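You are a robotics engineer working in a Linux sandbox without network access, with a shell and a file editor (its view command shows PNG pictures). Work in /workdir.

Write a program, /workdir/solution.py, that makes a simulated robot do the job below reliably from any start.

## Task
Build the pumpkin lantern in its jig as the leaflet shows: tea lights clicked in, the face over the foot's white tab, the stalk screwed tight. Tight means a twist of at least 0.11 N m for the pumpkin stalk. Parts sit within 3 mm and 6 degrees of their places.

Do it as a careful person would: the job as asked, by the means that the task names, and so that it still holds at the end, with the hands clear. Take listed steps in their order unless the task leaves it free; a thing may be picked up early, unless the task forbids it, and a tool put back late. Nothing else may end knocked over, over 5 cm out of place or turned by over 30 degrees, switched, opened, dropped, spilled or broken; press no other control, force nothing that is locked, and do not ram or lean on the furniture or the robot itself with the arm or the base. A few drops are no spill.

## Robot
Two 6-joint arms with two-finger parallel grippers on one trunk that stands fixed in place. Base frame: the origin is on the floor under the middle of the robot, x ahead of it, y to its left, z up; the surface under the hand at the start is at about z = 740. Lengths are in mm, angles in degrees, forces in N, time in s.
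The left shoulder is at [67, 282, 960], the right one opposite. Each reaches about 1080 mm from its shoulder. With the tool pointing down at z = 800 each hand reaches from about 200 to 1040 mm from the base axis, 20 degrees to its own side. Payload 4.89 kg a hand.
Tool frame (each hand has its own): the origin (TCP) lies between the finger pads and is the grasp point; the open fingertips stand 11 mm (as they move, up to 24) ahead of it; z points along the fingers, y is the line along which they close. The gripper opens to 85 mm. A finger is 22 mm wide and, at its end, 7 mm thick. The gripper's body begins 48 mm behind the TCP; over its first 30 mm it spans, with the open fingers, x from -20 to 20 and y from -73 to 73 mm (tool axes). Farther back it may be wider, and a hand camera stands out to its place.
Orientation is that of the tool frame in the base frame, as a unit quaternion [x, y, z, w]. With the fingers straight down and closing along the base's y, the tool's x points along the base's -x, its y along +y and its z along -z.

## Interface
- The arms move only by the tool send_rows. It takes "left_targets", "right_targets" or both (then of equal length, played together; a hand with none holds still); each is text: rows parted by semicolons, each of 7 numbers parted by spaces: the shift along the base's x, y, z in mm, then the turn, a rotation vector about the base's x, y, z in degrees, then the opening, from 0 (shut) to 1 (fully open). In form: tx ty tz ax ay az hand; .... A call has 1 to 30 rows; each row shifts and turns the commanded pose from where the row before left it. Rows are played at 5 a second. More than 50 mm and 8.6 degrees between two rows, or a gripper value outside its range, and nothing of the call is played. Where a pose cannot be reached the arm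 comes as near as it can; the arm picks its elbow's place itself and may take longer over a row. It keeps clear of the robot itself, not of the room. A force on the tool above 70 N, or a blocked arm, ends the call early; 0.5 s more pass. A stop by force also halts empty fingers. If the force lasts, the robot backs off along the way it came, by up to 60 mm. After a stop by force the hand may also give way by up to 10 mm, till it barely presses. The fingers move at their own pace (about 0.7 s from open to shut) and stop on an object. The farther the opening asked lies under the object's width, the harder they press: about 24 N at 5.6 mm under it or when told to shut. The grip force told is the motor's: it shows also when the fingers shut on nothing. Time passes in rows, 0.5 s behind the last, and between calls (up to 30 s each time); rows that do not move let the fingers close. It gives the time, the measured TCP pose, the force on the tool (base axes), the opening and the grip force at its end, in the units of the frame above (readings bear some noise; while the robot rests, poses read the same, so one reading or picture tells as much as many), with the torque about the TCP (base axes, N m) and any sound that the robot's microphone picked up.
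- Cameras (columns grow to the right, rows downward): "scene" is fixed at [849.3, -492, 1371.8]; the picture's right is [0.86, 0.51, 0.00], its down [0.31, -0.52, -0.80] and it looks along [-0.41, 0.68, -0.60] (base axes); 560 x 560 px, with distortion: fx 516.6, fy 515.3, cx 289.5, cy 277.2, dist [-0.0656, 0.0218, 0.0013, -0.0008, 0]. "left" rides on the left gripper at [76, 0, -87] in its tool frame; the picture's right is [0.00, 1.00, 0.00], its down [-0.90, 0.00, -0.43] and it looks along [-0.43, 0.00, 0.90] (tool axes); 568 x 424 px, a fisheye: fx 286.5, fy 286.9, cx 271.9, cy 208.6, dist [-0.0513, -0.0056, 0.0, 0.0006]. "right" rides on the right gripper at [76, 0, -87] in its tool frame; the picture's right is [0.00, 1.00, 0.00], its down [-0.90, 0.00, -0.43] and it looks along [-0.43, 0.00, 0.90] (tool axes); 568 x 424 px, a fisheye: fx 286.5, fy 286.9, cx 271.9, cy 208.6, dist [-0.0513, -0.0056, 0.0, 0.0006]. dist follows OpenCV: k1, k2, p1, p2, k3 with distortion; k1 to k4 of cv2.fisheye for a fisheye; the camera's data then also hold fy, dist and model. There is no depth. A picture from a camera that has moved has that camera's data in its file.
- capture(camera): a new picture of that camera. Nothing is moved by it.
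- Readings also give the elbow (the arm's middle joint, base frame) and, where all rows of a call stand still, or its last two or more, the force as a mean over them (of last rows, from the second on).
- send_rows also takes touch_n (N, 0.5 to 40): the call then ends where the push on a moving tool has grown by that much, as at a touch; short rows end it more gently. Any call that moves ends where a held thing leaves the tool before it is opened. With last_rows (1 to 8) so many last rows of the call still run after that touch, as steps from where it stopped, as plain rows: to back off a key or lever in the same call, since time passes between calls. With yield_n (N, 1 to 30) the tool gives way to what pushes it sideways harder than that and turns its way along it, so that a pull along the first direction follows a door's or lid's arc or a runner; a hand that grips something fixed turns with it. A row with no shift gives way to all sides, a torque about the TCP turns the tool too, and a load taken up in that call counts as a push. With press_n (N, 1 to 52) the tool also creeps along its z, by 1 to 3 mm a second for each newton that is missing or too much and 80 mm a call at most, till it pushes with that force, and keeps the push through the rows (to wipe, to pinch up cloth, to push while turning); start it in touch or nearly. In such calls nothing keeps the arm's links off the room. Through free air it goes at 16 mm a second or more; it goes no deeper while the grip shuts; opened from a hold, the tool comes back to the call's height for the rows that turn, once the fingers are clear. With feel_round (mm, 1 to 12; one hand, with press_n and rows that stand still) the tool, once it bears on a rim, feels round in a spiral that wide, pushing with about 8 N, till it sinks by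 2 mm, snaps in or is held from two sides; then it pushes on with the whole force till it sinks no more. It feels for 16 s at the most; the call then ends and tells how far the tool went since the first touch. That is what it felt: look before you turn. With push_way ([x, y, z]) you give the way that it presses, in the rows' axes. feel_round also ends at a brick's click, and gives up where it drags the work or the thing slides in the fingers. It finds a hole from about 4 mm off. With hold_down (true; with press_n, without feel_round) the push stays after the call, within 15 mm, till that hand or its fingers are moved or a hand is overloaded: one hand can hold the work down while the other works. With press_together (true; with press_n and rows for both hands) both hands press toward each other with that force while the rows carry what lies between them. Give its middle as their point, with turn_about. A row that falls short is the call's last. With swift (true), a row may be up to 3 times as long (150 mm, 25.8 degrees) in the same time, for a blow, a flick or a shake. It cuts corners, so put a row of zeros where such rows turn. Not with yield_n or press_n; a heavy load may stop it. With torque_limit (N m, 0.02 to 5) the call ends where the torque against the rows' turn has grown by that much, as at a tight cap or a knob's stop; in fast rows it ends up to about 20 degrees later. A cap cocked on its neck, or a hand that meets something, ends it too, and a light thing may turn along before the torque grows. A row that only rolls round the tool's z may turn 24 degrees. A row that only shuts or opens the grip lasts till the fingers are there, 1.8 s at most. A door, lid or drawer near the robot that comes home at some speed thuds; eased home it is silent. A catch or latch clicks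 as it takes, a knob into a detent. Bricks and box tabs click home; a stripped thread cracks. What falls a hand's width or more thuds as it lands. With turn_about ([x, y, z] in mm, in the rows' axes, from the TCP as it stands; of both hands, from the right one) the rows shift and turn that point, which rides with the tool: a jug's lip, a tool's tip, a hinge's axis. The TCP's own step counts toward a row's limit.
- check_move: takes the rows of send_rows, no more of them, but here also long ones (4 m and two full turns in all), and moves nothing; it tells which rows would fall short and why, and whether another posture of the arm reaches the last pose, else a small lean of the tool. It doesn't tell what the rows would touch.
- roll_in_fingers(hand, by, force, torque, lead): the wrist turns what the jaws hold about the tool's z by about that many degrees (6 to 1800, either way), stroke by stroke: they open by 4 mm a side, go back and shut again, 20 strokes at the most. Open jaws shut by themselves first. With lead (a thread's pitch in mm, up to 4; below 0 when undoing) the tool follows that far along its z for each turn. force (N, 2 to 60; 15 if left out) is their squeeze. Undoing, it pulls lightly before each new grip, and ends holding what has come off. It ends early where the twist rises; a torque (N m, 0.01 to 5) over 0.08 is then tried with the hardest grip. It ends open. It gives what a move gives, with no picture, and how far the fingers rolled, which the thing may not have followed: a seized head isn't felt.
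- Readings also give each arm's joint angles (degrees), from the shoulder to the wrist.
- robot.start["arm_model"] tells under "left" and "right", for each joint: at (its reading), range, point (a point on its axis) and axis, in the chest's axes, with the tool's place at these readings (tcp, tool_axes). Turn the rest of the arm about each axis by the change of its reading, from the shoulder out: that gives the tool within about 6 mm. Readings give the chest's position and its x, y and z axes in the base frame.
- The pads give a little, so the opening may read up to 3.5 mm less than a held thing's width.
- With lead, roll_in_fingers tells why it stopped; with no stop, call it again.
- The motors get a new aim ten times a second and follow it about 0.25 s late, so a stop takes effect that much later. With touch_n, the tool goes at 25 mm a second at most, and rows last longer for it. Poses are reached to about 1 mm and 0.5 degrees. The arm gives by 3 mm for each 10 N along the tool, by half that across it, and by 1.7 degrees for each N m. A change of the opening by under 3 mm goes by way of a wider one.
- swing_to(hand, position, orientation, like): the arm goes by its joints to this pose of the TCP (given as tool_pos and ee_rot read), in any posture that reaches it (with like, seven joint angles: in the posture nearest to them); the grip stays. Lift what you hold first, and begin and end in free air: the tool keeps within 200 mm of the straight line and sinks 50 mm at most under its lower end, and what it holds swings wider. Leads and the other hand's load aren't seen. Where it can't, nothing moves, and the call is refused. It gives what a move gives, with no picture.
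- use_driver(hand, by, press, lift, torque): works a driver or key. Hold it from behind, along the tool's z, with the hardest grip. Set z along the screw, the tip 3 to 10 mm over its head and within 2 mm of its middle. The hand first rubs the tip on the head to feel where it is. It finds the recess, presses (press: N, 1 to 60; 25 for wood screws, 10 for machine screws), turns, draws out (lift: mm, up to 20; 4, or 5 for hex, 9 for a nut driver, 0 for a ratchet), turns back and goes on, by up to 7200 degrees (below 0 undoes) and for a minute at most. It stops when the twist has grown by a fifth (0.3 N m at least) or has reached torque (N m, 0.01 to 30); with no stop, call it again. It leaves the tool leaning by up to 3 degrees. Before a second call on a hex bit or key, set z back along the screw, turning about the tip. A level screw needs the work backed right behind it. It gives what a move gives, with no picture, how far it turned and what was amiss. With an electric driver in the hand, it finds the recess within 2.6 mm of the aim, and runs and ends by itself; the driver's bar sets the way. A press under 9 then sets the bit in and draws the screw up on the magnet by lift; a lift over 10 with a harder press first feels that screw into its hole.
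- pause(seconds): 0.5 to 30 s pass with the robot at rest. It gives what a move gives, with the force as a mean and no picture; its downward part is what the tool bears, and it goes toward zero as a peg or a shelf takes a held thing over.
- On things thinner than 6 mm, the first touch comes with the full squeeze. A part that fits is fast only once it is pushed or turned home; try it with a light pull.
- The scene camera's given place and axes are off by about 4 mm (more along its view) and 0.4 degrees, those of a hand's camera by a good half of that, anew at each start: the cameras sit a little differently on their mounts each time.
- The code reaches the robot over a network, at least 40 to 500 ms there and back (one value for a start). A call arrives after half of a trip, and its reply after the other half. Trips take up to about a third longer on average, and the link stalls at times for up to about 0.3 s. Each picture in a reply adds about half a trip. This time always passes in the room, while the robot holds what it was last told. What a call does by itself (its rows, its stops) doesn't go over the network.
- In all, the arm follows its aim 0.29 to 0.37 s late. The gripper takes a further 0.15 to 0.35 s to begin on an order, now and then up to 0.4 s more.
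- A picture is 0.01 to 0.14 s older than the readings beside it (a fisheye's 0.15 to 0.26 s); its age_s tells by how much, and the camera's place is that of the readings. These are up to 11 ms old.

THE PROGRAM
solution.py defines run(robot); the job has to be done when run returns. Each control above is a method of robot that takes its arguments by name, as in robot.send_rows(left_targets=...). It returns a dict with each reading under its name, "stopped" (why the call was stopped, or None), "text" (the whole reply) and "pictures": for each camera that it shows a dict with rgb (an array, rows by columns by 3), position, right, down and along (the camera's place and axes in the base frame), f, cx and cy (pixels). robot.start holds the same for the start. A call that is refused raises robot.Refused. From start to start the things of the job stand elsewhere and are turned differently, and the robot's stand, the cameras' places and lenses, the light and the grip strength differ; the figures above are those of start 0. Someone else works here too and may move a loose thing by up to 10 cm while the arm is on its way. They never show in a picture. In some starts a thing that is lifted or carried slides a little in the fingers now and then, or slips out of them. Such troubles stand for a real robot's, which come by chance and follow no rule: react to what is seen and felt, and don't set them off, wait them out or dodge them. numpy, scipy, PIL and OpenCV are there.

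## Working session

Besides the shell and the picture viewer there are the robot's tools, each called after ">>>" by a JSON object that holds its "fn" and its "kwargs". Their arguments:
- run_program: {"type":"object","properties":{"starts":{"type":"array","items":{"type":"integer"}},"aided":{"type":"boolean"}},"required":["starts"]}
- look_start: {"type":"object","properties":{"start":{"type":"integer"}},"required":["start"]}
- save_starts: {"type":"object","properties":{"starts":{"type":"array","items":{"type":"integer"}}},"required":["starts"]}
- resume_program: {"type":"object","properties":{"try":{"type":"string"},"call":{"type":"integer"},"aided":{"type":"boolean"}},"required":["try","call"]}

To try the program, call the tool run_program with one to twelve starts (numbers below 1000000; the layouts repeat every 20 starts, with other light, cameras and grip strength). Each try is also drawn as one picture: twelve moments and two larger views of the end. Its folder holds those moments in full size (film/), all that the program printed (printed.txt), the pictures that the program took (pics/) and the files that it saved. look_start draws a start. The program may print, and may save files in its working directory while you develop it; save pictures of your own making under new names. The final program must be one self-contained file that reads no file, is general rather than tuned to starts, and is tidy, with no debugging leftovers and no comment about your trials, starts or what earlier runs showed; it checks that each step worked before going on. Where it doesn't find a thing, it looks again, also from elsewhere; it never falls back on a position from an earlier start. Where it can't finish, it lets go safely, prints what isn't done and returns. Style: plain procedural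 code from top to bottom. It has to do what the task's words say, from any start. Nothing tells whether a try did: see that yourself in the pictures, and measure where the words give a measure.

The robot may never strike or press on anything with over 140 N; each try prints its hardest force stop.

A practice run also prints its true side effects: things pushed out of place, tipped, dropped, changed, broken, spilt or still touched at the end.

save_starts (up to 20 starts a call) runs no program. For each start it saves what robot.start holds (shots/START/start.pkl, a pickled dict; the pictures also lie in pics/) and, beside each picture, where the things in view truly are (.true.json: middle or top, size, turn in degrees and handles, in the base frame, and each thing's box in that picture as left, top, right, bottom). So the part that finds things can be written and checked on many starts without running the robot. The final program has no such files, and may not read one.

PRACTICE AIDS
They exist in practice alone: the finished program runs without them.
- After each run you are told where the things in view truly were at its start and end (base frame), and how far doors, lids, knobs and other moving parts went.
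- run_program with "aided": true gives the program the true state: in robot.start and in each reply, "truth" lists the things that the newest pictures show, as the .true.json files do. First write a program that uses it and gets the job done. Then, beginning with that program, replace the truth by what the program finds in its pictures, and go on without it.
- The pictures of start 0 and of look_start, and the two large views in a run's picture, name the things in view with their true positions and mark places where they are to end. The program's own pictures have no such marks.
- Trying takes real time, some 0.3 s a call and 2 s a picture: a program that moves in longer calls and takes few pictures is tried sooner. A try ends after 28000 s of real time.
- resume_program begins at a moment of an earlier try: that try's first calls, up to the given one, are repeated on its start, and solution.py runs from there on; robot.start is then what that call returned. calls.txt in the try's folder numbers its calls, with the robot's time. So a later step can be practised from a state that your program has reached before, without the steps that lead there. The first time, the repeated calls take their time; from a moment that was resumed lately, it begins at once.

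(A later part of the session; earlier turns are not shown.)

>>> {"fn": "run_program", "kwargs": {"starts": [242,243,244,245,246,247,248,249,250,251,252,253], "aided": false}}

```text
start 242: the program ran to its end; ended at 688 s after 296 calls; force stops 0; side effects: none; picture: runs/046_start242/film.png
truly, at the start (base frame, mm): pumpkin shell middle [366.0, 43.0, 786.0], turned -72.0 degrees; pumpkin lid middle [567.0, -155.0, 748.0], turned 82.0 degrees; leaf collar middle [690.0, -173.0, 744.0], turned 70.0 degrees; tea light middle [489.0, -114.0, 759.0], turned -129.0 degrees; tea light middle [760.0, -51.0, 759.0], turned 121.0 degrees; pumpkin stalk middle [649.0, -282.0, 756.0], turned 26.0 degrees; ghost middle [813.0, -375.0, 778.0], turned -45.0 degrees; ball of twine middle [515.0, 236.0, 776.0], turned -42.0 degrees; house side middle [866.0, -322.0, 779.0], turned -45.0 degrees; lantern foot middle [588.0, 1.0, 811.0], turned -45.0 degrees; slotted block middle [866.0, -322.0, 748.0], turned -45.0 degrees; door gable middle [919.0, -269.0, 811.0], turned -45.0 degrees; ball of twine middle [308.0, 562.0, 1067.0], turned -85.0 degrees
truly, at the end (base frame, mm): pumpkin shell middle [598.0, 10.0, 800.0], turned -44.0 degrees; pumpkin lid middle [597.0, 10.0, 848.0], turned 153.0 degrees; leaf collar middle [597.0, 14.0, 860.0], turned 100.0 degrees; tea light middle [615.0, -7.0, 775.0], turned 90.0 degrees; tea light middle [580.0, 28.0, 775.0], turned 89.0 degrees; pumpkin stalk middle [598.0, 11.0, 881.0], turned -73.0 degrees; lantern foot middle [588.0, 1.0, 811.0], turned -45.0 degrees; ball of twine middle [515.0, 236.0, 776.0], turned -42.0 degrees; leaflet middle [840.0, 151.0, 873.0], turned -57.0 degrees
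The shell is not where it was; looking around.
The lantern is built.

start 243: the program ran to its end; ended at 659 s after 270 calls; force stops 0; side effects: none; picture: runs/046_start243/film.png
truly, at the start (base frame, mm): pumpkin shell middle [520.0, 265.0, 786.0], turned -55.0 degrees; pumpkin lid middle [291.0, 23.0, 748.0], turned -103.0 degrees; leaf collar middle [497.0, -71.0, 744.0], turned -97.0 degrees; tea light middle [355.0, 141.0, 759.0], turned -40.0 degrees; tea light middle [503.0, -217.0, 759.0], turned -22.0 degrees; pumpkin stalk middle [425.0, -46.0, 756.0], turned -89.0 degrees; door gable middle [560.0, -340.0, 811.0], turned -90.0 degrees; house side middle [485.0, -340.0, 779.0], turned -90.0 degrees; slotted block middle [485.0, -340.0, 748.0], turned -90.0 degrees; ball of twine middle [649.0, 318.0, 776.0], turned -97.0 degrees; ghost middle [410.0, -340.0, 778.0], turned -90.0 degrees; lantern foot middle [517.0, 85.0, 811.0], turned -90.0 degrees; leaflet middle [799.0, -535.0, 873.0], turned -90.0 degrees; garden base middle [530.0, -535.0, 748.0], turned -90.0 degrees; leaflet middle [844.0, 36.0, 873.0], turned -98.0 degrees
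truly, at the end (base frame, mm): pumpkin shell middle [529.0, 84.0, 800.0], turned -90.0 degrees; pumpkin lid middle [529.0, 85.0, 848.0], turned 89.0 degrees; leaf collar middle [529.0, 82.0, 860.0], turned -91.0 degrees; tea light middle [530.0, 60.0, 775.0], turned 157.0 degrees; tea light middle [530.0, 109.0, 775.0], turned 32.0 degrees; pumpkin stalk middle [530.0, 85.0, 881.0], turned 7.0 degrees; lantern foot middle [517.0, 85.0, 811.0], turned -90.0 degrees; ball of twine middle [649.0, 318.0, 776.0], turned -97.0 degrees
The stalk is not where it was; looking around.
The lantern is built.

start 244: the program ran to its end; ended at 699 s after 272 calls; force stops 0; side effects: none; picture: runs/046_start244/film.png
truly, at the start (base frame, mm): pumpkin shell middle [499.0, 237.0, 786.0], turned -10.0 degrees; pumpkin lid middle [419.0, 102.0, 748.0], turned -25.0 degrees; leaf collar middle [792.0, 67.0, 744.0], turned -105.0 degrees; tea light middle [753.0, -156.0, 759.0], turned 17.0 degrees; tea light middle [781.0, -60.0, 759.0], turned -78.0 degrees; pumpkin stalk middle [547.0, 36.0, 756.0], turned -51.0 degrees; ball of twine middle [571.0, 369.0, 776.0], turned -46.0 degrees; lantern foot middle [624.0, 107.0, 811.0], turned -45.0 degrees; ghost middle [849.0, -269.0, 778.0], turned -45.0 degrees; leaflet middle [869.0, 273.0, 873.0], turned -51.0 degrees; house side middle [902.0, -216.0, 779.0], turned -45.0 degrees
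truly, at the end (base frame, mm): pumpkin shell middle [632.0, 116.0, 800.0], turned -44.0 degrees; pumpkin lid middle [633.0, 116.0, 848.0], turned -77.0 degrees; leaf collar middle [632.0, 114.0, 860.0], turned -117.0 degrees; tea light middle [651.0, 99.0, 775.0], turned -108.0 degrees; tea light middle [615.0, 134.0, 775.0], turned 30.0 degrees; pumpkin stalk middle [633.0, 117.0, 881.0], turned 64.0 degrees; lantern foot middle [624.0, 107.0, 811.0], turned -44.0 degrees; ball of twine middle [571.0, 369.0, 776.0], turned -46.0 degrees; leaflet middle [869.0, 273.0, 873.0], turned -51.0 degrees
The lantern is built.

start 245: the program ran to its end; ended at 820 s after 320 calls; force stops 0; side effects: none; picture: runs/046_start245/film.png
truly, at the start (base frame, mm): pumpkin shell middle [540.0, -30.0, 786.0], turned 130.0 degrees; pumpkin lid middle [374.0, 182.0, 748.0], turned 49.0 degrees; leaf collar middle [800.0, -113.0, 744.0], turned 153.0 degrees; tea light middle [504.0, 183.0, 759.0], turned -153.0 degrees; tea light middle [707.0, -39.0, 759.0], turned -141.0 degrees; pumpkin stalk middle [795.0, 105.0, 756.0], turned 86.0 degrees; ball of twine middle [529.0, 327.0, 776.0], turned -56.0 degrees; lantern foot middle [624.0, 107.0, 811.0], turned -45.0 degrees; ghost middle [849.0, -269.0, 778.0], turned -45.0 degrees; house side middle [902.0, -216.0, 779.0], turned -45.0 degrees; slotted block middle [902.0, -216.0, 748.0], turned -45.0 degrees; house roof middle [951.0, -442.0, 789.0], turned -45.0 degrees; door gable middle [955.0, -163.0, 811.0], turned -45.0 degrees; leaflet middle [905.0, 272.0, 873.0], turned -53.0 degrees
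truly, at the end (base frame, mm): pumpkin shell middle [632.0, 116.0, 800.0], turned -45.0 degrees; pumpkin lid middle [633.0, 116.0, 848.0], turned -64.0 degrees; leaf collar middle [630.0, 117.0, 860.0], turned 173.0 degrees; tea light middle [651.0, 99.0, 775.0], turned 79.0 degrees; tea light middle [615.0, 134.0, 775.0], turned -57.0 degrees; pumpkin stalk middle [633.0, 117.0, 881.0], turned -154.0 degrees; lantern foot middle [624.0, 107.0, 811.0], turned -44.0 degrees; ball of twine middle [529.0, 327.0, 776.0], turned -56.0 degrees
The lantern is built.

start 246: the program ran to its end; ended at 642 s after 271 calls; force stops 0; side effects: none; picture: runs/046_start246/film.png
truly, at the start (base frame, mm): pumpkin shell middle [437.0, 180.0, 786.0], turned -46.0 degrees; pumpkin lid middle [321.0, 60.0, 748.0], turned -1.0 degrees; leaf collar middle [614.0, -74.0, 744.0], turned -10.0 degrees; tea light middle [460.0, -18.0, 759.0], turned 17.0 degrees; tea light middle [520.0, -115.0, 759.0], turned -96.0 degrees; pumpkin stalk middle [735.0, -67.0, 756.0], turned 96.0 degrees; ghost middle [813.0, -304.0, 778.0], turned -45.0 degrees; house side middle [866.0, -251.0, 779.0], turned -45.0 degrees; ball of twine middle [532.0, 344.0, 776.0], turned -54.0 degrees; door gable middle [919.0, -198.0, 811.0], turned -45.0 degrees; slotted block middle [866.0, -251.0, 748.0], turned -45.0 degrees; lantern foot middle [588.0, 72.0, 811.0], turned -45.0 degrees; house roof middle [916.0, -477.0, 789.0], turned -45.0 degrees; ball of twine middle [308.0, 633.0, 1067.0], turned -85.0 degrees
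truly, at the end (base frame, mm): pumpkin shell middle [599.0, 81.0, 800.0], turned -44.0 degrees; pumpkin lid middle [598.0, 81.0, 848.0], turned -150.0 degrees; leaf collar middle [597.0, 79.0, 860.0], turned -116.0 degrees; tea light middle [615.0, 64.0, 775.0], turned -92.0 degrees; tea light middle [580.0, 99.0, 775.0], turned 75.0 degrees; pumpkin stalk middle [598.0, 81.0, 881.0], turned -126.0 degrees; lantern foot middle [589.0, 72.0, 811.0], turned -45.0 degrees; leaflet middle [830.0, 214.0, 873.0], turned -27.0 degrees; ball of twine middle [532.0, 344.0, 776.0], turned -54.0 degrees
The lantern is built.

start 247: the program ran to its end; ended at 712 s after 293 calls; force stops 0; side effects: none; picture: runs/046_start247/film.png
truly, at the start (base frame, mm): pumpkin shell middle [463.0, 131.0, 786.0], turned -10.0 degrees; pumpkin lid middle [685.0, -121.0, 748.0], turned -7.0 degrees; leaf collar middle [758.0, 71.0, 744.0], turned 4.0 degrees; tea light middle [768.0, -160.0, 759.0], turned -113.0 degrees; tea light middle [609.0, -229.0, 759.0], turned 55.0 degrees; pumpkin stalk middle [812.0, -60.0, 756.0], turned 42.0 degrees; leaflet middle [799.0, 247.0, 873.0], turned -46.0 degrees; ghost middle [813.0, -375.0, 778.0], turned -45.0 degrees; ball of twine middle [545.0, 246.0, 776.0], turned -81.0 degrees; house side middle [866.0, -322.0, 779.0], turned -45.0 degrees; slotted block middle [866.0, -322.0, 748.0], turned -45.0 degrees; door gable middle [919.0, -269.0, 811.0], turned -45.0 degrees; lantern foot middle [588.0, 1.0, 811.0], turned -45.0 degrees
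truly, at the end (base frame, mm): pumpkin shell middle [597.0, 10.0, 800.0], turned -44.0 degrees; pumpkin lid middle [597.0, 10.0, 848.0], turned -4.0 degrees; leaf collar middle [600.0, 9.0, 860.0], turned -44.0 degrees; tea light middle [580.0, 28.0, 775.0], turned 3.0 degrees; tea light middle [615.0, -7.0, 775.0], turned -10.0 degrees; pumpkin stalk middle [598.0, 11.0, 881.0], turned -174.0 degrees; leaflet middle [799.0, 247.0, 873.0], turned -46.0 degrees; lantern foot middle [588.0, 1.0, 811.0], turned -44.0 degrees; ball of twine middle [545.0, 246.0, 776.0], turned -81.0 degrees
The lid is not where it was; looking around.
The lantern is built.

start 248: the program ran to its end; ended at 771 s after 323 calls; force stops 0; side effects: none; picture: runs/046_start248/film.png
truly, at the start (base frame, mm): pumpkin shell middle [424.0, -120.0, 786.0], turned -88.0 degrees; pumpkin lid middle [272.0, -155.0, 748.0], turned 67.0 degrees; leaf collar middle [295.0, -286.0, 744.0], turned 77.0 degrees; tea light middle [324.0, -378.0, 759.0], turned 107.0 degrees; tea light middle [470.0, -538.0, 759.0], turned 83.0 degrees; pumpkin stalk middle [547.0, -477.0, 756.0], turned 131.0 degrees; ball of twine middle [626.0, -54.0, 776.0], turned -86.0 degrees; ghost middle [360.0, -690.0, 778.0], turned -90.0 degrees; house side middle [435.0, -690.0, 779.0], turned -90.0 degrees; door gable middle [510.0, -690.0, 811.0], turned -90.0 degrees; slotted block middle [435.0, -690.0, 748.0], turned -90.0 degrees; ball of twine middle [665.0, 330.0, 1067.0], turned -130.0 degrees; lantern foot middle [467.0, -265.0, 811.0], turned -90.0 degrees; house roof middle [310.0, -885.0, 789.0], turned -90.0 degrees; leaflet middle [729.0, -352.0, 873.0], turned -85.0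 degrees
truly, at the end (base frame, mm): pumpkin shell middle [480.0, -266.0, 800.0], turned -88.0 degrees; pumpkin lid middle [480.0, -265.0, 848.0], turned -62.0 degrees; leaf collar middle [482.0, -263.0, 860.0], turned 54.0 degrees; tea light middle [480.0, -290.0, 775.0], turned -44.0 degrees; tea light middle [480.0, -240.0, 775.0], turned 162.0 degrees; pumpkin stalk middle [480.0, -265.0, 881.0], turned -81.0 degrees; lantern foot middle [467.0, -265.0, 811.0], turned -89.0 degrees; leaflet middle [729.0, -352.0, 873.0], turned -85.0 degrees; ball of twine middle [626.0, -54.0, 776.0], turned -86.0 degrees
The lantern is built.

start 249: the program ran to its end; ended at 662 s after 282 calls; force stops 0; side effects: none; picture: runs/046_start249/film.png
truly, at the start (base frame, mm): pumpkin shell middle [428.0, 161.0, 786.0], turned -82.0 degrees; pumpkin lid middle [538.0, 59.0, 748.0], turned -128.0 degrees; leaf collar middle [859.0, -3.0, 744.0], turned -17.0 degrees; tea light middle [730.0, 0.0, 759.0], turned -53.0 degrees; tea light middle [671.0, -179.0, 759.0], turned 43.0 degrees; pumpkin stalk middle [587.0, -85.0, 756.0], turned -151.0 degrees; ball of twine middle [582.0, 347.0, 776.0], turned -53.0 degrees; lantern foot middle [659.0, 143.0, 811.0], turned -45.0 degrees
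truly, at the end (base frame, mm): pumpkin shell middle [668.0, 151.0, 800.0], turned -44.0 degrees; pumpkin lid middle [668.0, 152.0, 848.0], turned -89.0 degrees; leaf collar middle [667.0, 150.0, 860.0], turned -116.0 degrees; tea light middle [651.0, 169.0, 775.0], turned -30.0 degrees; tea light middle [686.0, 135.0, 775.0], turned 127.0 degrees; pumpkin stalk middle [668.0, 152.0, 881.0], turned 62.0 degrees; lantern foot middle [659.0, 143.0, 811.0], turned -44.0 degrees; ball of twine middle [582.0, 347.0, 776.0], turned -53.0 degrees
The lantern is built.

start 250: the program ran to its end; ended at 707 s after 303 calls; force stops 0; side effects: none; picture: runs/046_start250/film.png
truly, at the start (base frame, mm): pumpkin shell middle [430.0, -116.0, 786.0], turned 47.0 degrees; pumpkin lid middle [276.0, -147.0, 748.0], turned 133.0 degrees; leaf collar middle [559.0, -506.0, 744.0], turned -11.0 degrees; tea light middle [597.0, -363.0, 759.0], turned 153.0 degrees; tea light middle [326.0, -421.0, 759.0], turned 113.0 degrees; pumpkin stalk middle [262.0, -315.0, 756.0], turned -68.0 degrees; door gable middle [510.0, -740.0, 811.0], turned -90.0 degrees; house side middle [435.0, -740.0, 779.0], turned -90.0 degrees; ghost middle [360.0, -740.0, 778.0], turned -90.0 degrees; slotted block middle [435.0, -740.0, 748.0], turned -90.0 degrees; ball of twine middle [584.0, -87.0, 776.0], turned -85.0 degrees; ball of twine middle [665.0, 280.0, 1067.0], turned -130.0 degrees; lantern foot middle [467.0, -315.0, 811.0], turned -90.0 degrees
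truly, at the end (base frame, mm): pumpkin shell middle [480.0, -314.0, 800.0], turned -90.0 degrees; pumpkin lid middle [480.0, -315.0, 848.0], turned 0.0 degrees; leaf collar middle [483.0, -316.0, 860.0], turned -17.0 degrees; tea light middle [480.0, -340.0, 775.0], turned 56.0 degrees; tea light middle [480.0, -290.0, 775.0], turned -78.0 degrees; pumpkin stalk middle [480.0, -315.0, 881.0], turned 56.0 degrees; lantern foot middle [467.0, -315.0, 811.0], turned -89.0 degrees; ball of twine middle [584.0, -87.0, 776.0], turned -85.0 degrees; leaflet middle [755.0, -317.0, 873.0], turned -87.0 degrees
The shell is not where it was; looking around.
The lantern is built.

start 251: the program ran to its end; ended at 595 s after 242 calls; force stops 0; side effects: none; picture: runs/046_start251/film.png
truly, at the start (base frame, mm): pumpkin shell middle [392.0, 195.0, 786.0], turned 25.0 degrees; pumpkin lid middle [367.0, -106.0, 748.0], turned 144.0 degrees; leaf collar middle [270.0, -52.0, 744.0], turned -88.0 degrees; tea light middle [582.0, 67.0, 759.0], turned -168.0 degrees; tea light middle [290.0, -175.0, 759.0], turned 86.0 degrees; pumpkin stalk middle [396.0, -195.0, 756.0], turned -120.0 degrees; ball of twine middle [542.0, 229.0, 776.0], turned -80.0 degrees; door gable middle [510.0, -390.0, 811.0], turned -90.0 degrees; leaflet middle [721.0, -45.0, 873.0], turned -90.0 degrees; lantern foot middle [467.0, 35.0, 811.0], turned -90.0 degrees; house side middle [435.0, -390.0, 779.0], turned -90.0 degrees; slotted block middle [435.0, -390.0, 748.0], turned -90.0 degrees; ghost middle [360.0, -390.0, 778.0], turned -90.0 degrees
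truly, at the end (base frame, mm): pumpkin shell middle [480.0, 35.0, 800.0], turned -90.0 degrees; pumpkin lid middle [480.0, 35.0, 848.0], turned 135.0 degrees; leaf collar middle [479.0, 37.0, 860.0], turned 125.0 degrees; tea light middle [480.0, 10.0, 775.0], turned 111.0 degrees; tea light middle [480.0, 60.0, 775.0], turned 110.0 degrees; pumpkin stalk middle [480.0, 35.0, 881.0], turned -20.0 degrees; lantern foot middle [467.0, 35.0, 811.0], turned -89.0 degrees; ball of twine middle [542.0, 229.0, 776.0], turned -80.0 degrees; leaflet middle [721.0, -45.0, 873.0], turned -90.0 degrees
The lantern is built.

start 252: the program ran to its end; ended at 641 s after 274 calls; force stops 0; side effects: none; picture: runs/046_start252/film.png
truly, at the start (base frame, mm): pumpkin shell middle [463.0, 131.0, 786.0], turned -10.0 degrees; pumpkin lid middle [341.0, -50.0, 748.0], turned -41.0 degrees; leaf collar middle [437.0, -76.0, 744.0], turned 92.0 degrees; tea light middle [784.0, -33.0, 759.0], turned 115.0 degrees; tea light middle [566.0, -157.0, 759.0], turned 150.0 degrees; pumpkin stalk middle [716.0, -108.0, 756.0], turned -87.0 degrees; ghost middle [813.0, -375.0, 778.0], turned -45.0 degrees; ball of twine middle [520.0, 251.0, 776.0], turned -45.0 degrees; house side middle [866.0, -322.0, 779.0], turned -45.0 degrees; slotted block middle [866.0, -322.0, 748.0], turned -45.0 degrees; door gable middle [919.0, -269.0, 811.0], turned -45.0 degrees; lantern foot middle [588.0, 1.0, 811.0], turned -45.0 degrees; house roof middle [916.0, -548.0, 789.0], turned -45.0 degrees
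truly, at the end (base frame, mm): pumpkin shell middle [597.0, 11.0, 800.0], turned -45.0 degrees; pumpkin lid middle [597.0, 10.0, 848.0], turned -64.0 degrees; leaf collar middle [597.0, 13.0, 860.0], turned 99.0 degrees; tea light middle [580.0, 28.0, 775.0], turned 163.0 degrees; tea light middle [615.0, -7.0, 775.0], turned 149.0 degrees; pumpkin stalk middle [598.0, 11.0, 881.0], turned 135.0 degrees; lantern foot middle [588.0, 1.0, 811.0], turned -44.0 degrees; ball of twine middle [520.0, 251.0, 776.0], turned -45.0 degrees; leaflet middle [774.0, 239.0, 873.0], turned -39.0 degrees
The lid is not where it was; looking around.
The lantern is built.

start 253: the program ran to its end; ended at 691 s after 315 calls; force stops 0; side effects: none; picture: runs/046_start253/film.png
truly, at the start (base frame, mm): pumpkin shell middle [531.0, 235.0, 786.0], turned 59.0 degrees; pumpkin lid middle [599.0, -108.0, 748.0], turned 155.0 degrees; leaf collar middle [696.0, -155.0, 744.0], turned -72.0 degrees; tea light middle [555.0, -3.0, 759.0], turned 46.0 degrees; tea light middle [477.0, 82.0, 759.0], turned 125.0 degrees; pumpkin stalk middle [775.0, -51.0, 756.0], turned -81.0 degrees; ball of twine middle [639.0, 334.0, 776.0], turned -57.0 degrees; lantern foot middle [659.0, 72.0, 811.0], turned -45.0 degrees; ghost middle [884.0, -304.0, 778.0], turned -45.0 degrees
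truly, at the end (base frame, mm): pumpkin shell middle [669.0, 81.0, 800.0], turned -43.0 degrees; pumpkin lid middle [668.0, 81.0, 848.0], turned -133.0 degrees; leaf collar middle [670.0, 80.0, 860.0], turned -41.0 degrees; tea light middle [651.0, 99.0, 775.0], turned 123.0 degrees; tea light middle [686.0, 64.0, 775.0], turned 38.0 degrees; pumpkin stalk middle [668.0, 81.0, 881.0], turned 11.0 degrees; lantern foot middle [659.0, 72.0, 811.0], turned -44.0 degrees; leaflet middle [916.0, 192.0, 873.0], turned -51.0 degrees; ball of twine middle [639.0, 334.0, 776.0], turned -57.0 degrees
The lantern is built.
```

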